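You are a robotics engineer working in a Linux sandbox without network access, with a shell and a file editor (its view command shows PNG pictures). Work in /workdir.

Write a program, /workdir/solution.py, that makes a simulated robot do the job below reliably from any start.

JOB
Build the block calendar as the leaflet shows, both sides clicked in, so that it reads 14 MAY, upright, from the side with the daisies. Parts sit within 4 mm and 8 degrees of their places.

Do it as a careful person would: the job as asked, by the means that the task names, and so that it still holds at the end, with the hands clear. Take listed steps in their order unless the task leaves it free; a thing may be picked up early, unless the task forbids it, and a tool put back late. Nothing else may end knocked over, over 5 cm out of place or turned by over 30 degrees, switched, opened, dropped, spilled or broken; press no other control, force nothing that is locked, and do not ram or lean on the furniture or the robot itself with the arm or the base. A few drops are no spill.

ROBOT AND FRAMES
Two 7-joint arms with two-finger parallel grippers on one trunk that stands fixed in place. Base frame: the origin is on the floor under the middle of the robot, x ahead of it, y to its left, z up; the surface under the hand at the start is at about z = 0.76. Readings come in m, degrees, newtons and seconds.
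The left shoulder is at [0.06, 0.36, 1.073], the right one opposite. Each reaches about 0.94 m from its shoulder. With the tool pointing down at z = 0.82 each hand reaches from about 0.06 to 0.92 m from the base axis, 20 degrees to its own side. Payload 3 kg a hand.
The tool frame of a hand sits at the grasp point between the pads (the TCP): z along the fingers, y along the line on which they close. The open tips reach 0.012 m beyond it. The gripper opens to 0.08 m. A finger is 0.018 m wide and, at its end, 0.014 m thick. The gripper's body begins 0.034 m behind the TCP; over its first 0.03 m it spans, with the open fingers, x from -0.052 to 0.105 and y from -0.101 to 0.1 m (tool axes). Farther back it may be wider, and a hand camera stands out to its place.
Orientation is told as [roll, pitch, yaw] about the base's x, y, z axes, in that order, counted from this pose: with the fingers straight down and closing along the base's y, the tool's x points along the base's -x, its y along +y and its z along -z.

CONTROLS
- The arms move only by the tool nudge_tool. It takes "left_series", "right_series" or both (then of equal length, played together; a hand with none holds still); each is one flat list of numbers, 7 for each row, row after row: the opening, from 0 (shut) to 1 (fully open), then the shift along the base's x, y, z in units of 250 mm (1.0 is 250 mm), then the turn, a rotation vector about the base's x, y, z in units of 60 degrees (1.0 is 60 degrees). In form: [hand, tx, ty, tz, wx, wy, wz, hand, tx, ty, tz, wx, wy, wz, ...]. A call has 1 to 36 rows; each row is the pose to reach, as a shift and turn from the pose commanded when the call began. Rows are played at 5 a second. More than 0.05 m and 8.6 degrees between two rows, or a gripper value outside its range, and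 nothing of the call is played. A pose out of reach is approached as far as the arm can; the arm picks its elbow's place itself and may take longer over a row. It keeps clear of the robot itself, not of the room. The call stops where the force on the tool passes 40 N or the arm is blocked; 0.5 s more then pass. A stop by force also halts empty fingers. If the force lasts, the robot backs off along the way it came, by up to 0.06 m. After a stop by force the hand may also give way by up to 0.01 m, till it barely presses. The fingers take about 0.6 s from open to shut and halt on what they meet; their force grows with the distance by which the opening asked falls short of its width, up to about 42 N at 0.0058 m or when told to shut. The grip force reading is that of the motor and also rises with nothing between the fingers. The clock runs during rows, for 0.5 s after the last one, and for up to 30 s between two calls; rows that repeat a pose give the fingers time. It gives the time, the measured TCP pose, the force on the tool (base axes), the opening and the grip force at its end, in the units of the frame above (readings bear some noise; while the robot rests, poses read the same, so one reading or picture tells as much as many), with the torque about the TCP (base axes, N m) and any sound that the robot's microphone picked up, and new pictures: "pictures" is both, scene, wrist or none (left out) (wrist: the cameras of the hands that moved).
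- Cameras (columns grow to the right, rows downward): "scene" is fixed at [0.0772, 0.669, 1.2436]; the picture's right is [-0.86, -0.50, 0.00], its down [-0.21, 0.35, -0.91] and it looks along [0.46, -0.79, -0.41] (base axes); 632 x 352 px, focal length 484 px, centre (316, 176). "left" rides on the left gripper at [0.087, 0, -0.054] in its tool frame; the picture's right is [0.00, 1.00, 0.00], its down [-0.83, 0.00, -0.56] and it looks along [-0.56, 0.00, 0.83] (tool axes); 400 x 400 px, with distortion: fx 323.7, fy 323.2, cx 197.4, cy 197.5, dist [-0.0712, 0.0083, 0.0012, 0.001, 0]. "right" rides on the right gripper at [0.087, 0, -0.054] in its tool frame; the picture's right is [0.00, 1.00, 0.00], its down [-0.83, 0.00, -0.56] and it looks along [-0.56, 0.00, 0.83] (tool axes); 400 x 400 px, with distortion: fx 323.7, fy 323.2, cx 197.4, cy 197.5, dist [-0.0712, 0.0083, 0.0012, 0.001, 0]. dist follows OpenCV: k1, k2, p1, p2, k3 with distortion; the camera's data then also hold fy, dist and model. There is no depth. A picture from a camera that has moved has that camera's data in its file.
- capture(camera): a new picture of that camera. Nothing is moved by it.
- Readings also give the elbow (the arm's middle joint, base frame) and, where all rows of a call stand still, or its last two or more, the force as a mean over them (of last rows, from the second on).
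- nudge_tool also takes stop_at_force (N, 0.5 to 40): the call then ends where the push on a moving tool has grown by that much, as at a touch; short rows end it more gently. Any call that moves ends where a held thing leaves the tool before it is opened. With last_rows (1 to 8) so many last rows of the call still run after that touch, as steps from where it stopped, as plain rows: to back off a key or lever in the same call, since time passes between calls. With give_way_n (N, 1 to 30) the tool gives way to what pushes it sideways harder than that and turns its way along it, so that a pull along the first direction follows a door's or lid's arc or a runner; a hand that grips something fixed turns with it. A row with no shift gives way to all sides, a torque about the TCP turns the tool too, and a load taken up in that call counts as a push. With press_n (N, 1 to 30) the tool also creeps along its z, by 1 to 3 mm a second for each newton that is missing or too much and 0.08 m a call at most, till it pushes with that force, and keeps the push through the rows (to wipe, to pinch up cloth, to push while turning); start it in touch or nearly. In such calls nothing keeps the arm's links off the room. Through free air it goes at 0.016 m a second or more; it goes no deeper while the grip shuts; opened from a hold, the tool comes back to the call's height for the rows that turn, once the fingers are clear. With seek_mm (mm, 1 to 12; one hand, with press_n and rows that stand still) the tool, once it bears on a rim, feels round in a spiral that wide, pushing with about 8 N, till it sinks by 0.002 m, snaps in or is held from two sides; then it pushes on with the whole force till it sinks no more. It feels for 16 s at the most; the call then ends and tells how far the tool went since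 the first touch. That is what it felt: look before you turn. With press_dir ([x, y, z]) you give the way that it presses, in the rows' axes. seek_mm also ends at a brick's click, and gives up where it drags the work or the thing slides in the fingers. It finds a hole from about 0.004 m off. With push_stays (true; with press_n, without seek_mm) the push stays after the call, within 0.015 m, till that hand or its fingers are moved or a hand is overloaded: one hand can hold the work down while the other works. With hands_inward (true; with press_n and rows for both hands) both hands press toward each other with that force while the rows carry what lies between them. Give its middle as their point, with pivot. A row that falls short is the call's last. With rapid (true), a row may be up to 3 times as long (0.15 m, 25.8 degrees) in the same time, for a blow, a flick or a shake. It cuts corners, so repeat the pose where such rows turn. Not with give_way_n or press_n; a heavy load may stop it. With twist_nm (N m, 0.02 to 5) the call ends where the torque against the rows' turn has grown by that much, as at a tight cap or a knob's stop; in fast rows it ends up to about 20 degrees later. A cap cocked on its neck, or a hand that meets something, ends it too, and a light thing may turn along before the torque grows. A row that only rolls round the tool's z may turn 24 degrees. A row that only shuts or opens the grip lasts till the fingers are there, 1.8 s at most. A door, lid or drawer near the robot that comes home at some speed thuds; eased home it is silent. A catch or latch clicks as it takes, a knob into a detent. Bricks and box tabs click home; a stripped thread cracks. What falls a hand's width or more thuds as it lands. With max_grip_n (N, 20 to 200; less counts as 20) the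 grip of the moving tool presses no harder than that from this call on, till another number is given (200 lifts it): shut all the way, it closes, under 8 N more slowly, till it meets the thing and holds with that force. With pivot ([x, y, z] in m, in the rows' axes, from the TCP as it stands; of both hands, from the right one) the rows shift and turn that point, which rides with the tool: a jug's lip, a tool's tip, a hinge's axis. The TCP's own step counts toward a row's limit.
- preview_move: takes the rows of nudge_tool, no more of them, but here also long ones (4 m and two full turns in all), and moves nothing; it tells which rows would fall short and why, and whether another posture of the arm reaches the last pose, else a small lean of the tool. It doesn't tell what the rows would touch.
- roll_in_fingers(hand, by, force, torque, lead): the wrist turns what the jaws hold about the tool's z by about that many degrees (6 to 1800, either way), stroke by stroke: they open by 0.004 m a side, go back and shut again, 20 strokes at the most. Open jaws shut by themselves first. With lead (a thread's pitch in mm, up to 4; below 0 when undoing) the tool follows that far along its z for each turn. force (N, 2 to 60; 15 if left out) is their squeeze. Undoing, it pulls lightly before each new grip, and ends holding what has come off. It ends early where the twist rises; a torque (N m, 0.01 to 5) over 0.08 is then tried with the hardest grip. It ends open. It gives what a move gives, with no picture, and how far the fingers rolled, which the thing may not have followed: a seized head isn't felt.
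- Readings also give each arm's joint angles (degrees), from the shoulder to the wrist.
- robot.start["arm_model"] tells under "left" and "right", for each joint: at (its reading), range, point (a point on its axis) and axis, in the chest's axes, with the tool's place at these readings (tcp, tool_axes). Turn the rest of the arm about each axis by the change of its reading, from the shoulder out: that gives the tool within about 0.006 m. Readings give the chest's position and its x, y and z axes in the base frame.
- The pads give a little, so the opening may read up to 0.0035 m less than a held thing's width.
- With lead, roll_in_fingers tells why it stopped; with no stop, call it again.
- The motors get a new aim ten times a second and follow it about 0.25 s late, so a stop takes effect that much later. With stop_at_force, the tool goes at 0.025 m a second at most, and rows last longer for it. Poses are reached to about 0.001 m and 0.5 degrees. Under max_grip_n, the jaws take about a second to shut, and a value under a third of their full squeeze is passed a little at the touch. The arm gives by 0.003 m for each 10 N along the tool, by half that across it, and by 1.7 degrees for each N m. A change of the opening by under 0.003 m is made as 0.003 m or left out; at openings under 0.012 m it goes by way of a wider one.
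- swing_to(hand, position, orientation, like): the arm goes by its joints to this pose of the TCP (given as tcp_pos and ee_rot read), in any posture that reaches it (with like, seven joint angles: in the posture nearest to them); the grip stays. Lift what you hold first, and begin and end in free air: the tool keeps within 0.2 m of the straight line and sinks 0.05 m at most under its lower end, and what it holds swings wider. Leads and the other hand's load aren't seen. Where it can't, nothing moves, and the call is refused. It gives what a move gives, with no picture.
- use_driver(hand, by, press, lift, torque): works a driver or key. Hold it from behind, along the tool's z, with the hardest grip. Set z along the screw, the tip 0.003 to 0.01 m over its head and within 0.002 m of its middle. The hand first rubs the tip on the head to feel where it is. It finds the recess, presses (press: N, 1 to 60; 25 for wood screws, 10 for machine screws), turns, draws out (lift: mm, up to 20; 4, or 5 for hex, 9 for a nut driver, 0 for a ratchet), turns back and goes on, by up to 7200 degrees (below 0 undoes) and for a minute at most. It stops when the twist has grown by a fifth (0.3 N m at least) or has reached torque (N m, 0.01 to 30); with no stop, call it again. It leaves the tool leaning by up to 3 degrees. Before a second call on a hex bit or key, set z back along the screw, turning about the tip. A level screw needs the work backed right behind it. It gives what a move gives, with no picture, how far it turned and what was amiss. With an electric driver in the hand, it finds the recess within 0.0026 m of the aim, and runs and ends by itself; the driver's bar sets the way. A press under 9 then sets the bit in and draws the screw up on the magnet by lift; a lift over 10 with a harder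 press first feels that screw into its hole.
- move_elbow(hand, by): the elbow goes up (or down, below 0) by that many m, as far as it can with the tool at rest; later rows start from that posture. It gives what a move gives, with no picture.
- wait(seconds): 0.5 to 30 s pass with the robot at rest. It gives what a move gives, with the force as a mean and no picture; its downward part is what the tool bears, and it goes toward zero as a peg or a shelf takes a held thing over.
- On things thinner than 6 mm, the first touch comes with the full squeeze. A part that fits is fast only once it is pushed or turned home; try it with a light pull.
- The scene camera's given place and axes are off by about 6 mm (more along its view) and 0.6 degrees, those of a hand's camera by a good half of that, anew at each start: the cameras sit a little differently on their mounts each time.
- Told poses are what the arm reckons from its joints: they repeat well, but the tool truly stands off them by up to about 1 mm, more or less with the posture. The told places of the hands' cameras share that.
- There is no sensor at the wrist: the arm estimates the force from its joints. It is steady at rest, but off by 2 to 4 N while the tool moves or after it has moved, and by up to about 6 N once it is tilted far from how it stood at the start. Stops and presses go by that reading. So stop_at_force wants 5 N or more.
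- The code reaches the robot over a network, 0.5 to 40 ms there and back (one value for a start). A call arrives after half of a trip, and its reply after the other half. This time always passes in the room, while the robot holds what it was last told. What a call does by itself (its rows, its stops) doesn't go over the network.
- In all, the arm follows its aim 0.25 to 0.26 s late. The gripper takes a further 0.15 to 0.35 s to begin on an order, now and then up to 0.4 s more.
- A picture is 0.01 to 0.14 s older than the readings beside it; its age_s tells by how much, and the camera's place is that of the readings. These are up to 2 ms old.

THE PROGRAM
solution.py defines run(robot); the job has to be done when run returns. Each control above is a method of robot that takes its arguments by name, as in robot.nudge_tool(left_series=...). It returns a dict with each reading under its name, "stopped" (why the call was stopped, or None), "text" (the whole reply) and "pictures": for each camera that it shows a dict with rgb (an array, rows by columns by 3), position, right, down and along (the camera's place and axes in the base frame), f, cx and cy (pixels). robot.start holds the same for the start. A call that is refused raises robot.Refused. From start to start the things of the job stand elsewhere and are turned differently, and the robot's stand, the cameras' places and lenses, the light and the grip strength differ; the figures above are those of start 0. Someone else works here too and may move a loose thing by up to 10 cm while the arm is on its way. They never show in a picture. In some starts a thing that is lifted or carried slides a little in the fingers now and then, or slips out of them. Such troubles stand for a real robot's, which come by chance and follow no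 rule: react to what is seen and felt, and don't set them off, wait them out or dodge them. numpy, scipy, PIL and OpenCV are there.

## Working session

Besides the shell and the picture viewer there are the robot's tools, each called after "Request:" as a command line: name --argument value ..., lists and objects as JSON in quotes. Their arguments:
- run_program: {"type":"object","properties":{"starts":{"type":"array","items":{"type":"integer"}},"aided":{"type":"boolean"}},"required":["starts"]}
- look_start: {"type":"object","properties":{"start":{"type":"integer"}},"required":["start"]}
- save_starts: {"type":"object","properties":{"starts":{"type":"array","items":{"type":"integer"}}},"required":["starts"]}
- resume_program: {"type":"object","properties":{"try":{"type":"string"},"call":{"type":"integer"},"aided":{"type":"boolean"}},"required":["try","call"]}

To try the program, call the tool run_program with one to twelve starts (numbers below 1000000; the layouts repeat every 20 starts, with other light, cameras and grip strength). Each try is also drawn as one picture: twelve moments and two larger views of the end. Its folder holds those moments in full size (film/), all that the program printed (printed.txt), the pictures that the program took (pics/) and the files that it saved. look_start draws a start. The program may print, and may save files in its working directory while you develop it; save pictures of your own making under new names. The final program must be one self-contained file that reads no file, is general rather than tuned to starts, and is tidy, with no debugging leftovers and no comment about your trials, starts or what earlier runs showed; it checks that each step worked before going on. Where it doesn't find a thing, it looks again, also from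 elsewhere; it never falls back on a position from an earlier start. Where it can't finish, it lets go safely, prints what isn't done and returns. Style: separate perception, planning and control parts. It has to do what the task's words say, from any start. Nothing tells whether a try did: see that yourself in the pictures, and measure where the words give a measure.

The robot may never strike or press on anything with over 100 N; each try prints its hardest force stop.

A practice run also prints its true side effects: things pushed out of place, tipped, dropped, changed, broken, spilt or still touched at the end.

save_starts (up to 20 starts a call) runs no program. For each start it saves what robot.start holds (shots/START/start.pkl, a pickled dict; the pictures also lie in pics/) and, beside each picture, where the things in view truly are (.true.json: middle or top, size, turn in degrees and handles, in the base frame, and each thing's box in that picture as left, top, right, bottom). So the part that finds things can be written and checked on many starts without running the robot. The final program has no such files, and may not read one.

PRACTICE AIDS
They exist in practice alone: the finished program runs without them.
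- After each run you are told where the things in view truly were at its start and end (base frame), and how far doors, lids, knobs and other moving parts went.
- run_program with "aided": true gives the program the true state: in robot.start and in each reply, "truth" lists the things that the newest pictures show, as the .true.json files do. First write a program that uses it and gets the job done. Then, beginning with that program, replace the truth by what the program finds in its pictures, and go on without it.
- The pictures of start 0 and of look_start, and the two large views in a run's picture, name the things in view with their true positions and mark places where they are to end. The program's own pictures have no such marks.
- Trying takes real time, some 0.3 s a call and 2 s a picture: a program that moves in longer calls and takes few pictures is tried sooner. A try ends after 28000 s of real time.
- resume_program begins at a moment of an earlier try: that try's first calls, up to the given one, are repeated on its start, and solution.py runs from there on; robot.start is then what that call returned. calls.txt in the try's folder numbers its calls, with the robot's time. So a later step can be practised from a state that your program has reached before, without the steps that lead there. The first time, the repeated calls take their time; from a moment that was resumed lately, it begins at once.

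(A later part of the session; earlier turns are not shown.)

```bash
cd /workdir; cat src/30_plan_arm.py src/32_plan_route.py src/34_plan_grasp.py
```

```text
# ======================================================================================
# Planning
# ======================================================================================

def wrapped(angle):
    """An angle in radians, brought within half a turn of zero."""
    return (angle + np.pi) % (2 * np.pi) - np.pi


def tool_yaw(frames):
    """How far each tool pose is turned about the vertical, in radians."""
    turned = frames[..., :3, :3] @ TOOL_DOWN
    return np.arctan2(turned[..., 1, 0] - turned[..., 0, 1], turned[..., 0, 0] + turned[..., 1, 1])


def tool_pose(position, yaw, lean=0.0, sway=0.0):
    """A tool that points down at a yaw, then leans about its y and sways about its x."""
    return pose(position, turn(EZ, yaw) @ TOOL_DOWN @ turn(EY, lean) @ turn(EX, sway))


class Kinematics:
    """An arm's chain of joints. It tells what is in reach with the elbow about upright."""

    USED = np.radians([(-120, 120), (-70, 90), (-60, 60), (34, 167), (-100, 100), (-24, 165),
                       (-199, 109)])

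    def __init__(self, model, chest):
        self.points = apply(chest, model["point"])
        self.axes = np.array([chest[:3, :3] @ unit(np.array(axis)) for axis in model["axis"]])
        self.rest = np.radians(model["at"])
        axes = Rotation.from_matrix(np.array(model["tool_axes"]).T).as_matrix()
        self.tool = chest @ pose(model["tcp"], axes)
        self.shoulder = self.points[0]

    def _bearing(self, frames):
        way = frames[..., :3, 3] - self.shoulder
        return np.arctan2(way[..., 1], way[..., 0])

    def wrist_yaw(self, frames):
        """The tool's yaw, counted the way round that the last joint can turn."""
        middle = (tool_yaw(self.tool) + self._bearing(frames) - self._bearing(self.tool)
                  + np.sign(self.axes[6, 2]) * (self.USED[6].mean() - self.rest[6]))
        return middle + wrapped(tool_yaw(frames) - middle)

    def _forward(self, angles):
        """The tool's rotations, positions and Jacobians."""
        rotation = np.broadcast_to(np.eye(3), (len(angles), 3, 3))
        origin = np.zeros((len(angles), 3))
        axes, points = [], []
        for axis, point, angle in zip(self.axes, self.points, (angles - self.rest).T):
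            axes.append(rotation @ axis)
            points.append(rotation @ point + origin)
            skew = np.cross(np.eye(3), axis)
            rotation = rotation @ (np.eye(3) + np.multiply.outer(np.sin(angle), skew)
                                   + np.multiply.outer(1 - np.cos(angle), skew @ skew))
            origin = points[-1] - rotation @ point
        position = rotation @ self.tool[:3, 3] + origin
        axes, points = np.stack(axes, 1), np.stack(points, 1)
        jacobian = np.concatenate([np.cross(axes, position[:, None] - points), axes], 2)
        return rotation @ self.tool[:3, :3], position, jacobian.transpose(0, 2, 1)

    def solve(self, frames):
        """The joint angles for each pose, and whether they reach it."""
        swing = self._bearing(frames) - self._bearing(self.tool)
        angles = np.tile(np.radians([0.0, 30, 0, 90, 0, 60, 0]), (len(frames), 1))
        angles[:, 0] = self.rest[0] + self.rest[2] + np.sign(self.axes[0, 2]) * swing
        angles[:, 6] = self.rest[6] + np.sign(self.axes[6, 2]) * (
            self.wrist_yaw(frames) - tool_yaw(self.tool) - swing)
        for _ in range(9):
            rotation, position, jacobian = self._forward(angles)
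            spin = np.cross(rotation, frames[:, :3, :3], axis=1).sum(2) / 2
            error = np.hstack([frames[:, :3, 3] - position, spin])
            slopes = jacobian.transpose(0, 2, 1)
            step = (slopes @ np.linalg.solve(jacobian @ slopes + 1e-5 * np.eye(6),
                                             error[..., None]))[..., 0]
            angles += step / np.maximum(np.abs(step).max(1, keepdims=True) / 0.5, 1)
        return angles, np.abs(error).max(1) < 2 * MM

    def room(self, frames):
        """By how many degrees the joints stay within their use; below 0 out of reach."""
        frames = np.asarray(frames).reshape(-1, 4, 4)
        if not len(frames):
            return np.zeros(0)
        angles, reached = self.solve(frames)
        room = np.minimum(angles - self.USED[:, 0], self.USED[:, 1] - angles)
        return np.where(reached, np.degrees(room.min(1)), -90.0)

    def between(self, start, end, shares):
        """Poses on the straight way between two poses, turning as the wrist can."""
        ends = np.array([start, end])
        yaws = self.wrist_yaw(ends)
        spins = Rotation.from_rotvec(np.outer(yaws, EZ))
        tilts = (spins.inv() * Rotation.from_matrix(ends[:, :3, :3] @ TOOL_DOWN)).as_rotvec()
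        mix = np.column_stack([1 - shares, shares])
        rotations = Rotation.from_rotvec(np.outer(mix @ yaws, EZ)) * Rotation.from_rotvec(
            mix @ tilts)
        frames = np.tile(np.eye(4), (len(shares), 1, 1))
        frames[:, :3, :3] = rotations.as_matrix() @ TOOL_DOWN
        frames[:, :3, 3] = mix @ ends[:, :3, 3]
        return frames

    def steps(self, start, end, stride, angle):
        """How many steps of at most that stride and angle the way takes."""
        ends = np.array([start, end])
        yaw = np.degrees(np.abs(np.diff(self.wrist_yaw(ends))[0]))
        own = [turn(EZ, -np.degrees(tool_yaw(frame))) @ frame[:3, :3] for frame in ends]
        lean = distance_and_angle(pose(rotation=own[0]), pose(rotation=own[1]))[1]
        length = np.linalg.norm(end[:3, 3] - start[:3, 3])
        return max(1, int(np.ceil(max(length / stride, (yaw + lean) / angle))))

    def along(self, waypoints, stride=0.012, angle=6.0):
        """Closely spaced poses along the waypoints, without the first one."""
        legs = []
        for start, end in zip(waypoints, waypoints[1:]):
            count = self.steps(start, end, stride, angle)
            legs.append(self.between(start, end, np.arange(1, count + 1) / count))
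        return np.concatenate(legs)


def plan_route(kinematics, start, goal, body, obstacles, margin=15 * MM):
    """Waypoints that take the body (boxes in the tool's frame) clear of everything, or None."""
    ends = np.array([start, goal])
    tight = np.minimum(body.clearance(ends, obstacles), margin) - 1.5 * MM
    leeway = min(0.0, kinematics.room(ends).min()) - 4
    for height, retreat in route_options(ends[:, 2, 3].max()):
        bends = [] if height is None else [
            shifted(end, (-retreat, 0, height - end[2, 3])) for end in ends]
        waypoints = [start] + [bend for bend, end in zip(bends, ends)
                               if distance_and_angle(bend, end)[0] > 2 * MM] + [goal]
        frames = kinematics.along(waypoints)
        away = np.linalg.norm(frames[:, None, :3, 3] - ends[:, :3, 3], axis=2)
        wanted = np.minimum((tight + 0.15 * away).min(1), margin)
        if (kinematics.room(frames).min() > leeway
                and (body.clearance(frames, obstacles) >= wanted).all()):
            return waypoints
    return None


def route_options(height):
    """Straight on first; then ever higher, also drawn back toward the robot."""
    yield None, 0.0
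    for rise in (0.0, 0.025, 0.05, 0.08, 0.12, 0.17, 0.23):
        for retreat in (0.0, 0.04, 0.1):
            if retreat < rise + 0.01:
                yield height + rise, retreat


def viewpoints(hand, target, distances, obstacles, leans=(-15, 0, 15, 30), sways=(0,)):
    """All tool poses in reach and clear from which the hand's camera looks at the point."""
    frames = []
    for yaw, lean, sway, distance in itertools.product(range(0, 360, 15), leans, sways, distances):
        frame = tool_pose((0, 0, 0), yaw, lean, sway)
        aimed_at = apply(frame @ hand.camera_on_tool, (0, -0.1 * distance, distance))
        frames.append(shifted(frame, target - aimed_at))
    frames = np.array(frames)
    frames = frames[hand.kinematics.room(frames) > 4]
    return frames[hand.body().clearance(frames, obstacles) > 22 * MM]


def aims_at(hand, target, distance):
    """Tells whether the hand's camera has the point well in its picture, within that distance."""
    x, y, z = apply(inverse(hand.aim @ hand.camera_on_tool), target)
    return 0.6 * distance < z < 1.1 * distance and abs(x) < 0.3 * z and abs(y + 0.1 * z) < 0.3 * z


def effort(hand, frames):
    """About how many seconds the hand takes to each of the poses."""
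    yaws = hand.kinematics.wrist_yaw(frames) - hand.kinematics.wrist_yaw(hand.aim)
    return (np.linalg.norm(frames[:, :3, 3] - hand.aim[:3, 3], axis=1) / 0.15
            + np.abs(np.degrees(yaws)) / 35)


def calibration_views(hand, target, obstacles, count=7):
    """Views of the point that differ as much as they can, in the order of the wrist's turn."""
    frames = viewpoints(hand, target, (0.16, 0.2), obstacles, (-15, 0, 25), (-20, 0, 20))
    if len(frames) < count:
        return []
    rotations = frames[:, :3, :3].reshape(-1, 9)
    chosen = [int(np.argmin(effort(hand, frames)))]
    while len(chosen) < count:
        apart = np.linalg.norm(rotations[:, None] - rotations[chosen], axis=2).min(1)
        chosen.append(int(np.argmax(apart)))
    views = frames[chosen][np.argsort(hand.kinematics.wrist_yaw(frames[chosen]))]
    return views if np.diff(effort(hand, views[[0, -1]])) > 0 else views[::-1]


HOVER = 60 * MM
SLACK = 4 * MM

Transfer = collections.namedtuple("Transfer", "hand grasp width target final")


class Grasps:
    """The ways to hold a shape: tool poses in its frame, with their widths and drawbacks."""

    LEANS = (0, 8, -8, 15, -15, 22, -22, 30, -30, 37, -37, 44, -44, 51, -51)
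    OFFSETS = np.array([0, 4, -4, 8, -8, 16, -16, 26, -26, 36, -36, 46, -46]) * MM

    def __init__(self, shape):
        found = [grasp for axes in right_angle_turns() for grasp in self._entering(shape, axes)]
        tools, widths, costs = (np.array(field) for field in zip(*found))
        clear = HAND_BODY.clearance(tools, shape.blocks) > 3 * MM
        self.tools, self.widths, self.costs = tools[clear], widths[clear], costs[clear]
        self.symmetries = np.array(shape.symmetries)
        twins = (self.symmetries[:, None] @ self.tools).reshape(len(self.symmetries), -1, 16)
        self.twins = KDTree(self.tools.reshape(-1, 16)).query(twins)[1]

    def _entering(self, shape, axes):
        """The grasps that close along the axes' y and come in along their z."""
        corners = shape.corners @ axes
        length, width, depth = np.ptp(corners, axis=0)
        if width > WIDEST_GAP - 3 * MM:
            return
        full = min(depth - 2.5 * MM, 0.42 * depth + 4.5 * MM)
        for bite, lean, offset in itertools.product(
                (full, 0.7 * full) if full > 15 * MM else (full,), self.LEANS, self.OFFSETS):
            if abs(offset) > max(length / 2 - 10 * MM, 4.5 * MM):
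                continue
            sine, cosine = np.sin(np.radians(lean)), np.cos(np.radians(lean))
            tip = max(12 * cosine + 6 * abs(sine), 10 * cosine + 9 * abs(sine)) * MM
            touch = max(FINGER_REACH - bite / 2, 2 * MM)
            position = (offset - touch * sine, 0, corners[:, 2].min() + bite - tip)
            area = min(bite, 19 * MM) * min(length / 2 + 6 * MM - abs(offset), length, 18 * MM) / MM ** 2
            cost = (150 / area + abs(offset) / (16 * MM) + abs(lean) / 100 + 0.3 * (bite < full)
                    + 1.5 * (width > WIDEST_GAP - 10 * MM))
            yield pose(axes @ position, axes @ turn(EY, lean)), width, cost

    def costs_at(self, frames, hands, obstacles):
        """The cost of each grasp, by frame, hand and grasp; infinite where it won't do."""
        tools = np.asarray(frames)[:, None] @ self.tools
        costs = np.full((len(frames), len(hands), len(self.tools)), np.inf, np.float32)
        upright = (tools[..., 2, 2] < -0.4) & (np.abs(tools[..., 2, 1]) < 0.4)
        for width in np.unique(self.widths):
            at, grasp = np.nonzero(upright & (self.widths == width))
            costs[at, :, grasp] = approach_costs(tools[at, grasp], width + SLACK, hands, obstacles)
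        return costs

    def any_way_round(self, frames, hands, obstacles):
        """The frames in all turns that keep the shape, and the grasps' costs at those."""
        costs = np.concatenate([self.costs_at([frame], hands, obstacles) for frame in frames])
        return ((np.asarray(frames)[:, None] @ self.symmetries).reshape(-1, 4, 4),
                costs[:, :, self.twins].swapaxes(1, 2).reshape(-1, *costs.shape[1:]))


@functools.lru_cache
def grasps_of(shape):
    return Grasps(shape)


def grasp_costs(part, scene, hands, obstacles):
    """What it costs to take the part where it is, by hand and grasp."""
    grasps = grasps_of(part.shape)
    return grasps.costs_at([scene.poses[part]], hands, obstacles)[0] + grasps.costs


def approach_costs(tools, gap, hands, obstacles):
    """What it costs each hand to come down to each tool pose with the fingers that far apart."""
    costs = np.full((len(tools), len(hands)), np.inf)
    fingers, index = finger_boxes(gap), np.arange(len(tools))
    space = np.full(len(tools), Boxes.FAR)
    for lift in np.linspace(0, HOVER, 4):
        raised = tools[index]
        raised[:, 2, 3] += lift
        space[index] = np.minimum(space[index], HAND_BODY.clearance(raised, obstacles))
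        index = index[(space[index] > 3 * MM) & (fingers.clearance(raised, obstacles) > 1.1 * MM)]
    tools = tools[index]
    room = np.column_stack([hand.kinematics.room(tools) for hand in hands])
    cramped = finger_boxes(gap + 6 * MM).clearance(tools, obstacles) < 1.1 * MM
    lean = np.degrees(np.arccos(np.clip(-tools[:, 2, 2], -1, 1)))
    shared = cramped + (lean / 30) ** 2 + (np.maximum(12 * MM - space[index], 0) / (5 * MM)) ** 2
    costs[index] = np.where(room > 0, shared[:, None] + (np.maximum(20 - room, 0) / 12) ** 2, np.inf)
    return costs


def fits(hand, tool, gap, obstacles):
    """Tells whether the hand can still come to that pose, with less to spare than is planned."""
    return (hand.kinematics.room(tool)[0] > -4 and HAND_BODY.clearance(tool, obstacles)[0] > 1.5 * MM
            and finger_boxes(gap).clearance(tool, obstacles)[0] > 0)


def widest_gap(tool, width, obstacles):
    """An opening with good room round a part that the hand can come down with, or None."""
    way = [shifted(tool, lift * EZ) for lift in np.linspace(0, 0.75 * HOVER, 4)]
    if HAND_BODY.clearance(way, obstacles).min() > 1.5 * MM:
        for extra, margin in ((16, 1.5), (10, 1.5), (7, 1.0), (4, 0.3)):
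            gap = min(width + extra * MM, WIDEST_GAP)
            if finger_boxes(gap).clearance(way, obstacles).min() > margin * MM:
                return gap
    return None


def lift_over(part, target, things):
    """How high above the target the part is well clear of everything."""
    lifts = np.arange(24, 100, 2) * MM
    space = part.shape.blocks.clearance([shifted(target, lift * EZ) for lift in lifts], things)
    return lifts[np.argmax((space > 5 * MM) | (lifts == lifts[-1]))]


def plan_put_down(hand, scene):
    """A pose in which the hand can set down what it holds, as it holds it."""
    part = hand.load.part
    rests = np.array([rest @ same for rest in staging_poses(part, scene)
                      for same in part.shape.symmetries])
    tools = rests @ inverse(hand.load.pose)
    costs = approach_costs(tools, hand.load.width + SLACK, [hand], scene.obstacles([part]))[:, 0]
    return rests[np.argmin(np.minimum(costs, 100 + 100 * tools[:, 2, 2]) + effort(hand, tools) / 5)]


def free_spots(part, scene, count):
    """Points on the board, apart from each other, with room for the part to be set down."""
    grid = [(x, y, 0) for x in range(-250, 251, 20) for y in range(-80, 61, 20)]
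    points = apply(scene.board, np.array(grid) * MM)
    space = scene.things([part]).distances(points + 10 * MM * EZ).min(1) - part.shape.radius
    near = (scene.poses[part] + scene.poses[PLINTH])[:3, 3] / 2
    merit = np.minimum(space, 0.04) - 0.08 * np.linalg.norm(points - near, axis=1)
    spots = []
    for point in points[np.argsort(-merit)][space[np.argsort(-merit)] > 8 * MM]:
        if len(spots) < count and all(np.linalg.norm(point - spot) > 0.075 for spot in spots):
            spots.append(point)
    return spots


def staging_poses(part, scene):
    """Poses for the part to rest in between two grasps; a side may also stand in the rack."""
    shape = part.shape
    poses = [shape.resting(turn(EZ, angle) @ shape.stance, *spot[:2], scene.floor)
             for spot in free_spots(part, scene, 4) for angle in range(0, shape.period, 30)]
    if shape is SIDE:
        others = [frame[:3, 3] for other, frame in scene.poses.items() if other is not part]
        poses += [seat for seat in scene.rack @ np.array(RACK_SEATS)
                  if np.linalg.norm(others - seat[:3, 3], axis=1).min() > 0.03]
    return poses


def tipped(part, frame, floor):
    """Poses on an edge from which the part tips into that pose when it is let go."""
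    half, rotation = part.shape.half, frame[:3, :3]
    return [part.shape.resting(turn(rotation[:, axis], angle) @ rotation, *frame[:2, 3], floor)
            for axis in range(3) for angle in (-20, 20)
            if abs(rotation[2, axis]) < 0.1 and np.ptp(np.delete(half, axis)) < 1 * MM]


class TransferPlanner:
    """Finds the next move of a part toward its place: straight there or by way of the board.

    mishaps: (hand, tool pose) of earlier grasps that went wrong; others are preferred
    """

    REGRASP = 4.0

    def __init__(self, part, scene, hands, mishaps=()):
        self.part, self.scene, self.hands, self.grasps = part, scene, hands, grasps_of(part.shape)
        self.obstacles = Boxes.union([scene.obstacles([part]), scene.calendar_before(part)])
        self.take = grasp_costs(part, scene, hands, scene.obstacles([part]))
        tools = scene.poses[part] @ self.grasps.tools
        for hand, tool in mishaps:
            alike = np.linalg.norm(tools[:, :3, :3] - tool[:3, :3], axis=(1, 2)) < 0.5
            self.take[hands.index(hand), alike] += 1.5
        self.targets = scene.set_downs(part)
        later = STEPS[STEPS.index(part):]
        in_calendar = [other for other in later if other in scene.poses
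                       and scene.over_plinth(scene.poses[other][:3, 3])]
        self.put = self.grasps.costs_at(self.targets, hands, Boxes.union(
            [scene.obstacles([part] + in_calendar), scene.calendar_before(part)]))

    def onward(self):
        """The transfers that lead toward the part's place, the best one first."""
        if not np.isfinite(self.take).any() or not np.isfinite(self.put).any():
            return []
        found = self._ranked(self.take + self.put, self.targets, True)
        if not found or found[0][0] > self.take.min() + self.put.min() + self.REGRASP + 1.5:
            found += self._by_the_board(False)
        if min(found, key=lambda pair: pair[0], default=[np.inf])[0] > 14:
            found += self._by_the_board(True)
        return [transfer for _, transfer in sorted(found, key=lambda pair: pair[0])]

    def aside(self):
        """The transfers to a spot from which the part can be fetched when its turn comes."""
        return [transfer for _, transfer in self._by_the_board(False, 50.0)]

    def _ranked(self, costs, targets, final, count=40):
        """The cheapest (cost, transfer) pairs from costs by target, hand and grasp."""
        order, ranked = np.argpartition(costs, count, axis=None)[:count], []
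        for at, arm, index in zip(*np.unravel_index(order, costs.shape)):
            hand, grasp = self.hands[arm], self.grasps.tools[index]
            if np.isfinite(costs[at, arm, index]):
                tools = np.array([hand.aim, self.scene.poses[self.part] @ grasp,
                                  targets[at] @ grasp])
                turning = np.abs(np.diff(hand.kinematics.wrist_yaw(tools))) @ (0.03, 0.12)
                ranked.append((costs[at, arm, index] + turning, Transfer(
                    hand, grasp, self.grasps.widths[index], targets[at], final)))
        return sorted(ranked, key=lambda pair: pair[0])

    def _by_the_board(self, tipping, dead_end=np.inf):
        """Works back from the place, grasp by grasp, through the poses the part can rest in."""
        rests = staging_poses(self.part, self.scene)
        if not rests:
            return []
        edges = [(edge, index) for index, rest in enumerate(rests[:len(rests) // 2])
                 for edge in tipped(self.part, rest, self.scene.floor) if tipping]
        releases, costs = self.grasps.any_way_round(
            rests + [edge for edge, _ in edges], self.hands, self.obstacles)
        turns = len(self.grasps.symmetries)
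        settles = np.add.outer(np.array([*range(len(rests)), *(index for _, index in edges)])
                               * turns, np.arange(turns)).ravel()
        at_rest, to_go = costs[:len(rests) * turns], self.put.min(0)
        for _ in range(5):
            onward = np.minimum((at_rest + (self.grasps.costs + to_go)).min((1, 2)), dead_end)
            through = costs + np.float32(onward[settles, None, None] + self.REGRASP)
            to_go = np.minimum(to_go, through.min(0))
        return self._ranked(np.float32(self.take) + through, releases, False)


def in_the_way(part, scene, hands):
    """A part to be set aside before this one is fitted, or None.

    That is one that lies in the calendar too early, one that the growing calendar would hem
    in, or one that keeps the hands from this part.
    """
    later = [other for other in STEPS[STEPS.index(part) + 1:] if other in scene.poses]
    for other in reversed(later):
        if scene.over_plinth(scene.poses[other][:3, 3]) and other not in scene.built:
            return other
    for other in later:
        if other not in scene.built and other.shape is not SIDE:
            turn_come = Boxes.union([scene.obstacles(STEPS[:STEPS.index(other) + 1]),
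                                     scene.calendar_before(other)])
            then = grasp_costs(other, scene, hands, turn_come).min()
            if then > 5 and grasp_costs(other, scene, hands, scene.obstacles([other])).min() < then - 2:
                return other
    if not np.isfinite(grasp_costs(part, scene, hands, scene.obstacles([part]))).any():
        for other in later:
            if np.isfinite(grasp_costs(part, scene, hands, scene.obstacles([part, other]))).any():
                return other
    return None


Push = collections.namedtuple("Push", "hand gap tool")
Stroke = collections.namedtuple("Stroke", "start length sideways")


class AskewBar:
    """A bar's ends in the calendar's axes, mirrored so that its right end is the one ahead.

    leading, trailing: how far each end's back corner is behind the sides' front edges
    play: how far the leading end is from the side next to it
    """

    def __init__(self, part, frame, scene):
        local = inverse(scene.poses[PLINTH]) @ frame
        yaw = twist_between(part.nearest_variant(part.place, local), local)[5]
        self.lead, self.yaw = (1 if yaw > 0 else -1), abs(yaw)
        self.x, self.y, self.z = local[:3, 3] * (self.lead, 1, 1)
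        corners = BAR.half[:2] * [(-1, 1), (1, 1), (1, -1)]
        trailing, back, front = (self.x, self.y) + corners @ turn(EZ, np.degrees(self.yaw))[:2, :2].T
        self.trailing_corner = trailing
        self.leading, self.trailing = back[1] - ENTRANCE, trailing[1] - ENTRANCE
        self.play = HALF_WAY_ACROSS - front[0] + max(ENTRANCE - front[1], 0) * np.tan(self.yaw)


def next_stroke(part, scene):
    """The push that takes a bar on the plinth toward its place, or None if there is none.

    A bar that would catch on a side is first pushed sideways. The stroke runs along its y.
    """
    plinth, frame = scene.poses[PLINTH], scene.poses[part]
    if part.shape is not BAR or np.degrees(np.hypot(*scene.misplacement(part)[3:5])) > 5:
        return None
    bar = AskewBar(part, frame, scene)
    if (abs(bar.z - BAR.half[2]) > 2 * MM or abs(bar.x) > 12 * MM or np.degrees(bar.yaw) > 40
            or bar.leading < 1.5 * MM or bar.y > part.place[1, 3]):
        return None
    if bar.trailing > 1.5 * MM or bar.play < 1.5 * MM:
        y = bar.y - BAR.half[1] / np.cos(bar.yaw) - 12 * MM * np.tan(bar.yaw) - 3 * MM
        return Stroke(plinth @ pose((bar.lead * bar.x, y, 0)),
                      part.place[1, 3] - BAR.half[1] + 0.6 * MM - y, False)
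    x, y = bar.trailing_corner
    start = pose((bar.lead * (x - 3 * MM), min(y - 6 * MM, ENTRANCE - 12 * MM), 0),
                 turn(EZ, -90 * bar.lead))
    slant = max(y - start[1, 3] - 8 * MM, 0) * np.tan(bar.yaw)
    return Stroke(plinth @ start, bar.play + slant + 4.5 * MM, True)


def push_ends(stroke, tool):
    """The tool's poses at both ends of a stroke, from its pose in the stroke's frame."""
    return [stroke.start @ shifted(tool, along * EY) for along in (0, stroke.length)]


def plan_push(part, scene, hands):
    """The best way to make a bar's next stroke with the back of a finger, or None."""
    stroke = next_stroke(part, scene)
    if stroke is None:
        return None
    obstacles, options = scene.obstacles([part]), []
    for gap, yaw, lean in itertools.product((0.03, 0.05, 0.065, 0.08), (0, 180), Grasps.LEANS[:13]):
        tool = tool_pose((0, -gap / 2 - FINGER_THICKNESS, 15.5 * MM), yaw, lean)
        tool[0, 3] -= tool[0, 2] * 7 * MM
        start, end = push_ends(stroke, tool)
        way = np.array([start, (start + end) / 2, end])
        costs = approach_costs(way, gap, hands, obstacles).max(0) + abs(lean) / 20
        options += [(cost + effort(hand, way[:1])[0] / 20, Push(hand, gap, tool))
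                    for cost, hand in zip(costs, hands) if np.isfinite(cost)]
    return min(options, key=lambda option: option[0], default=(0, None))[1]
```

```bash
cd /workdir; cat src/40_control.py src/50_cell.py
```

```text
# ======================================================================================
# Control
# ======================================================================================

class Setback(Exception):
    """A step didn't go as planned; looking and planning again may help."""


Load = collections.namedtuple("Load", "part pose width")


class Hand:
    """One arm with its gripper and its camera."""

    ROW_SHIFT, ROW_TURN, ROWS, CALL_TURN = 0.25, 60.0, 36, 150.0

    def __init__(self, robot, name):
        start = robot.start
        self.robot, self.name = robot, name
        chest = pose(start["chest position"], np.array(start["chest axes"]).T)
        self.kinematics = Kinematics(start["arm_model"][name], chest)
        self.mount = Mount()
        self.load = None
        self.clicks = 0
        self.side = np.sign(self.kinematics.shoulder[1])
        self._note(start)
        self.opening = min(self.gap, WIDEST_GAP)
        self.aim, self._readings = self.tool, 1
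        self.camera_on_tool = inverse(self.tool) @ camera_pose(start["pictures"][name])

    def _note(self, reply):
        angles = Rotation.from_euler("xyz", reply[self.name + "_ee_rot"], degrees=True)
        self.tool = pose(reply[self.name + "_tcp_pos"], angles.as_matrix() @ TOOL_DOWN)
        self.gap = reply[self.name + "_finger_gap"]
        self.reply = reply
        self.clicks += any(sound in str(reply.get("heard")) for sound in ("snap", "click"))

    def body(self):
        """The hand and what it carries, as boxes in the tool's frame."""
        carried = [self.load.part.shape.blocks.moved(self.load.pose)] if self.load else []
        return Boxes.union([hand_boxes(self.gap)] + carried)

    @property
    def lost_load(self):
        return self.load is not None and self.gap < self.load.width - 4 * MM

    def check_hold(self):
        if self.lost_load:
            raise Setback(f"the {self.load.part.name} slipped out of the fingers")

    def picture(self, shot):
        tool = camera_pose(shot) @ inverse(self.camera_on_tool)
        return Picture(shot, self.mount, tool, self.gap)

    def look(self):
        return self.picture(self.robot.capture(camera=self.name)["pictures"][self.name])

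    def _call(self, frames, **options):
        """One call of rows. Rows count from the pose last asked for, so that is kept as aim."""
        rows = []
        for frame in frames:
            twist = twist_between(self.aim, frame)
            rows += [self.opening / WIDEST_GAP, *twist[:3] / self.ROW_SHIFT,
                     *np.degrees(twist[3:]) / self.ROW_TURN]
        options[self.name + "_series"] = [round(float(value), 6) for value in rows]
        try:
            self._note(self.robot.nudge_tool(**options))
        except self.robot.Refused as refusal:
            raise Setback(f"the {self.name} hand refused a move ({refusal})") from refusal
        distance, angle = distance_and_angle(frames[-1], self.tool)
        if self.reply["stopped"] or "press_n" in options or distance > 4 * MM or angle > 3:
            self.aim, self._readings = self.tool, 1
            return False
        self._readings += 1
        share = max(1 / self._readings, 0.08)
        self.aim = twisted(frames[-1], share * twist_between(frames[-1], self.tool))
        return True

    def _play(self, frames, **options):
        """Runs the tool through the poses. Tells whether it got to the last one."""
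        frames = list(frames)
        while frames:
            count = 1
            while (count < min(len(frames), self.ROWS)
                   and distance_and_angle(self.aim, frames[count])[1] < self.CALL_TURN):
                count += 1
            if not self._call(frames[:count], **options):
                return False
            frames = frames[count:]
        return True

    def _eased(self, start, end, stride, angle):
        """The rows of one leg, short ones at its two ends."""
        count = self.kinematics.steps(start, end, stride, angle)
        lengths = np.concatenate([[0.35], np.ones(count - 1), [0.5, 0.15]])
        return list(self.kinematics.between(start, end, np.cumsum(lengths) / lengths.sum()))

    def travel(self, waypoints):
        """Goes along waypoints in free air, more gently with a load."""
        stride, angle = (0.022, 6.5) if self.load else (0.04, 8.0)
        frames = []
        for start, end in zip([self.aim] + waypoints[1:], waypoints[1:]):
            frames += self._eased(start, end, stride, angle)
        if not self._play(frames + frames[-1:]):
            self.check_hold()
            raise Setback(f"the {self.name} hand didn't get where it was going")

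    def glide(self, goal, stride=0.008):
        """Goes straight to a pose nearby. Tells whether it got there."""
        return self._play(self._eased(self.aim, goal, stride, 3.0))

    def rise(self, height=HOVER):
        self.glide(shifted(self.aim, height * EZ))

    def feel(self, *goals, force=7.0, stride=5 * MM):
        """Goes slowly through the poses, until it touches something. Tells whether it did."""
        frames = self.kinematics.along([self.aim, *goals], stride, 1.5)
        return not self._play([*frames, frames[-1]], stop_at_force=force)

    def set_gap(self, gap):
        self.opening = float(np.clip(gap, 0, WIDEST_GAP))
        self._call([self.aim])
        self._call([self.aim] * 2)

    def press(self, force):
        """Pushes down until that force is met, and eases off again."""
        self.feel(shifted(self.aim, -0.035 * EZ), force=force, stride=1.3 * MM)

    def seek(self):
        """Bears lightly on a rim and feels round for the hole. Eases off at the end."""
        self._call([self.aim] * 3, press_n=10, press_dir=[0, 0, -1], seek_mm=3)
        if not self.reply["stopped"]:
            self.press(5)


class Cell:
    """Both hands and the scene: gets a hand somewhere safely and keeps the scene up to date."""

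    CLOSE_UP = (0.15, 0.19)

    def __init__(self, robot):
        self.hands = [Hand(robot, "left"), Hand(robot, "right")]
        self.first_pictures = [hand.picture(robot.start["pictures"][hand.name])
                               for hand in self.hands]
        self.scene = None
        self.active = self.hands[0]
        self.calendar_strayed = False

    def other(self, hand):
        return self.hands[1 - self.hands.index(hand)]

    def obstacles(self, hand):
        return self.scene.obstacles([hand.load.part] if hand.load else [])

    def route(self, hand, goal):
        other = self.other(hand)
        obstacles = Boxes.union([self.obstacles(hand), other.body().moved(other.aim)])
        waypoints = plan_route(hand.kinematics, hand.aim, goal, hand.body(), obstacles)
        if waypoints is None:
            raise Setback(f"the {hand.name} hand has no clear way")
        return waypoints

    def park(self, hand):
        home = tool_pose((0.42, 0.52 * hand.side, 1.05), 0)
        if distance_and_angle(hand.aim, home)[0] > 0.02:
            hand.travel(self.route(hand, home))

    def move(self, hand, goal):
        self.park(self.other(hand))
        self.active = hand
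        hand.travel(self.route(hand, goal))

    def look_at(self, points, distances=CLOSE_UP, hands=None, earlier=(), without=(),
                facing=None):
        """A picture that shows as much of the points as it can, unlike the earlier pictures."""
        scene, target, options = self.scene, np.mean(points, axis=0), []
        blockers = view_blockers(scene, without)
        for hand in hands or self.hands:
            frames = viewpoints(hand, target, distances, self.obstacles(hand))
            if hand is self.active and not earlier and aims_at(hand, target, max(distances)):
                frames = np.concatenate([frames, hand.aim[None]])
            cameras = frames @ hand.camera_on_tool
            hidden = np.array([blockers.hide(points, eye).mean() for eye in cameras[:, :3, 3]])
            costs = effort(hand, frames) + 25 * hidden + 4 * (hand is not self.active)
            if facing is not None:
                costs += 60 * (cameras[:, :3, 2] @ facing)
            for picture in earlier:
                costs += 40 * np.maximum(cameras[:, :3, 2] @ picture.camera[:3, 2] - 0.75, 0)
            options += zip(costs, itertools.repeat(hand), frames)
        for _, hand, frame in sorted(options, key=lambda option: option[0])[:8]:
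            try:
                if distance_and_angle(frame, hand.aim) > (1 * MM, 0):
                    self.move(hand, frame)
                return hand.look()
            except Setback:
                if hand.reply["stopped"]:
                    raise
        raise Setback("no hand gets a view")

    def look_at_front(self, earlier):
        """A picture that shows the calendar's date and month."""
        faces = np.array([(x, -13, z) for x in (-34, 0, 34) for z in (3, 20, 44)]) * MM
        return self.look_at(apply(self.scene.poses[PLINTH], faces), earlier=earlier,
                            facing=-self.scene.poses[PLINTH][:3, 1])

    def find_board(self):
        pictures = list(self.first_pictures)
        for ahead in (0.58, 0.7, 0.47):
            for hand in self.hands:
                hand.travel([hand.aim, tool_pose((ahead, 0.2 * hand.side, 1.14), 0, 18)])
                pictures.append(hand.look())
            board = find_board(pictures)
            if board is not None:
                self.scene = Scene(board)
                return
        raise Setback("the work board isn't in sight")

    def scan(self, hand, shift=0):
        """Pictures from above of the hand's half of the board."""
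        spots = [(-hand.side * along, shift, 0) for along in (0.21, 0.04)]
        return [self.look_at(apply(self.scene.board, [spot]), (0.3, 0.34), [hand])
                for spot in spots]

    def calibrate(self, hand, floor_doubt):
        """Finds the plinth and, from views all round it, how the hand's camera sits."""
        scene = self.scene
        for _ in range(3):
            overview = self.scan(hand)
            sighting = search(PLINTH, overview, scene)
            if sighting.merit < SEEN:
                overview = self.scan(hand, 0.04) + self.scan(self.other(hand), 0.04)
                sighting = search(PLINTH, overview, scene)
            if sighting.merit < SEEN:
                continue
            scene.poses[PLINTH] = sighting.pose
            pictures = []
            for view in calibration_views(hand, sighting.pose[:3, 3], scene.obstacles()):
                self.move(hand, view)
                pictures.append(hand.look())
            scene.poses[PLINTH] = facing_right(sighting.pose, pictures, scene)
            plinth = hand.mount.calibrate(pictures, scene, floor_doubt)
            if plinth is not None:
                scene.poses[PLINTH] = plinth
                floor = plinth[2, 3] - BASE.depth(np.eye(3))
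                scene.move_board(shifted(scene.board, (floor - scene.floor) * EZ))
                return overview
        raise Setback("the plinth isn't seen well enough")

    def survey(self):
        """Finds the board, sets up both cameras and notes where the parts lie."""
        self.find_board()
        scene = self.scene
        for side, seat in zip((RIGHT_SIDE, LEFT_SIDE), RACK_SEATS):
            scene.poses[side] = scene.rack @ seat
        pictures = self.calibrate(self.hands[0], 1 * MM) + self.calibrate(self.hands[1], 0.2 * MM)
        board = fit_edges(BOARD, scene.board, pictures, spread((4, 4, 0.1), (0.01, 0.01, 0.5)),
                          view_blockers(scene, []))
        scene.move_board(pose((*board.pose[:2, 3], scene.floor), levelled(board.pose[:3, :3])))
        self.observe(pictures)

    def observe(self, pictures, wanted=None):
        """Brings the scene up to date with the pictures. Returns the parts that they show."""
        scene, seen = self.scene, set()
        held = [hand.load.part for hand in self.hands if hand.load]
        calendar = track_calendar(scene.poses[PLINTH], pictures, scene)
        if calendar.support > 0.62 and calendar.length > 25:
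            scene.move_plinth(calendar.pose)
            seen.add(PLINTH)
            self.calendar_strayed = False
        elif calendar.support < 0.5 and calendar.length > 40:
            self.calendar_strayed = True
        for part in reversed(STEPS):
            if part in held or (part is not wanted and (part in scene.built or part.shape is SIDE)):
                continue
            if self._follow(part, pictures, part is wanted):
                seen.add(part)
        return seen

    def _follow(self, part, pictures, wanted):
        """Looks for the part where it was, and elsewhere in the pictures if it isn't there."""
        scene, known = self.scene, self.scene.poses.get(part)
        sighting = Sighting(None) if known is None else track(part, known, pictures, scene)
        if sighting.merit < (0.75 if wanted and part not in scene.built else SEEN):
            found = search(part, pictures, scene, None if wanted else known)
            if found.merit > max(sighting.merit + 0.1, SEEN if wanted or known is None else 0.75):
                sighting = max(found, track(part, found.pose, pictures, scene),
                               key=lambda option: option.merit + 0.05 * (option is not found))
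                scene.read.discard(part)
                known = None
        if sighting.merit < SEEN:
            if wanted and sighting.in_view > 0.7 and sighting.colour < 0.25:
                scene.forget(part)
            return False
        if wanted or sighting.in_view > 0.8 or known is None:
            scene.poses[part] = sighting.pose
        return True

    def hunt(self, part):
        """Looks for a part whose whereabouts aren't known: nearby first, then all over."""
        rounds = [lambda: [self.active.look()]] + [
            functools.partial(self.scan, hand, shift) for shift in (0, 0.07, -0.07)
            for hand in (self.active, self.other(self.active))]
        for take_pictures in rounds:
            if part in self.observe(take_pictures(), part):
                return
        raise Setback(f"the {part.name} isn't in sight")

    def locate(self, part):
        """Looks at the part from close by until its pose, and what it reads, are sure."""
        scene, pictures, suspect = self.scene, [], None
        for _ in range(7):
            if part not in scene.poses:
                self.hunt(part)
                pictures, suspect = [], scene.poses[part][:3, 3]
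            before = scene.poses[part]
            picture = self.look_at(apply(before, part.shape.corners), earlier=pictures,
                                   without=[part])
            pictures.append(picture)
            if part not in self.observe([picture], part):
                if len(pictures) > 2:
                    scene.forget(part)
                if part not in scene.poses and suspect is not None:
                    scene.refuted[part].append(suspect)
            elif distance_and_angle(before, scene.poses[part])[0] > 0.02:
                pictures = []
            elif self._sure_of(part, pictures):
                scene.refuted[part].clear()
                return
        raise Setback(f"the {part.name} isn't seen well enough")

    def _sure_of(self, part, pictures):
        """A part that seems to lean is believed only when seen so from two sides."""
        scene = self.scene
        if tilt(scene.poses[part]) > 2:
            if len(pictures) < 2:
                return False
            sighting = track(part, scene.poses[part], pictures, scene)
            if sighting.merit > SEEN:
                scene.poses[part] = sighting.pose
        return self.reads(part, pictures)

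    def reads(self, part, pictures):
        """Sets the part's pose by its marks. Tells whether it is known which face is which."""
        scene = self.scene
        if part.marks:
            frame, lead = read_marks(part, scene.poses[part], pictures, view_blockers(scene, [part]))
            if lead > READ:
                scene.poses[part] = frame
                scene.read.add(part)
        return not part.marks or part in scene.read

    def locate_calendar(self):
        """Looks at the calendar, and for it if it has been moved."""
        scene, pictures = self.scene, []
        for distances in ((0.2, 0.3), (0.2, 0.3), (0.3, 0.38), (0.2, 0.3), (0.2, 0.3)):
            pictures.append(self.look_at(apply(scene.poses[PLINTH], BASE.corners), distances,
                                         earlier=pictures, without=[PLINTH] + scene.built))
            if PLINTH in self.observe(pictures[-1:]):
                return
            sighting = search_calendar(pictures[-1], scene)
            if sighting.merit > 0.35:
                scene.move_plinth(sighting.pose)
                pictures = []
        raise Setback("the calendar isn't seen well enough")
```

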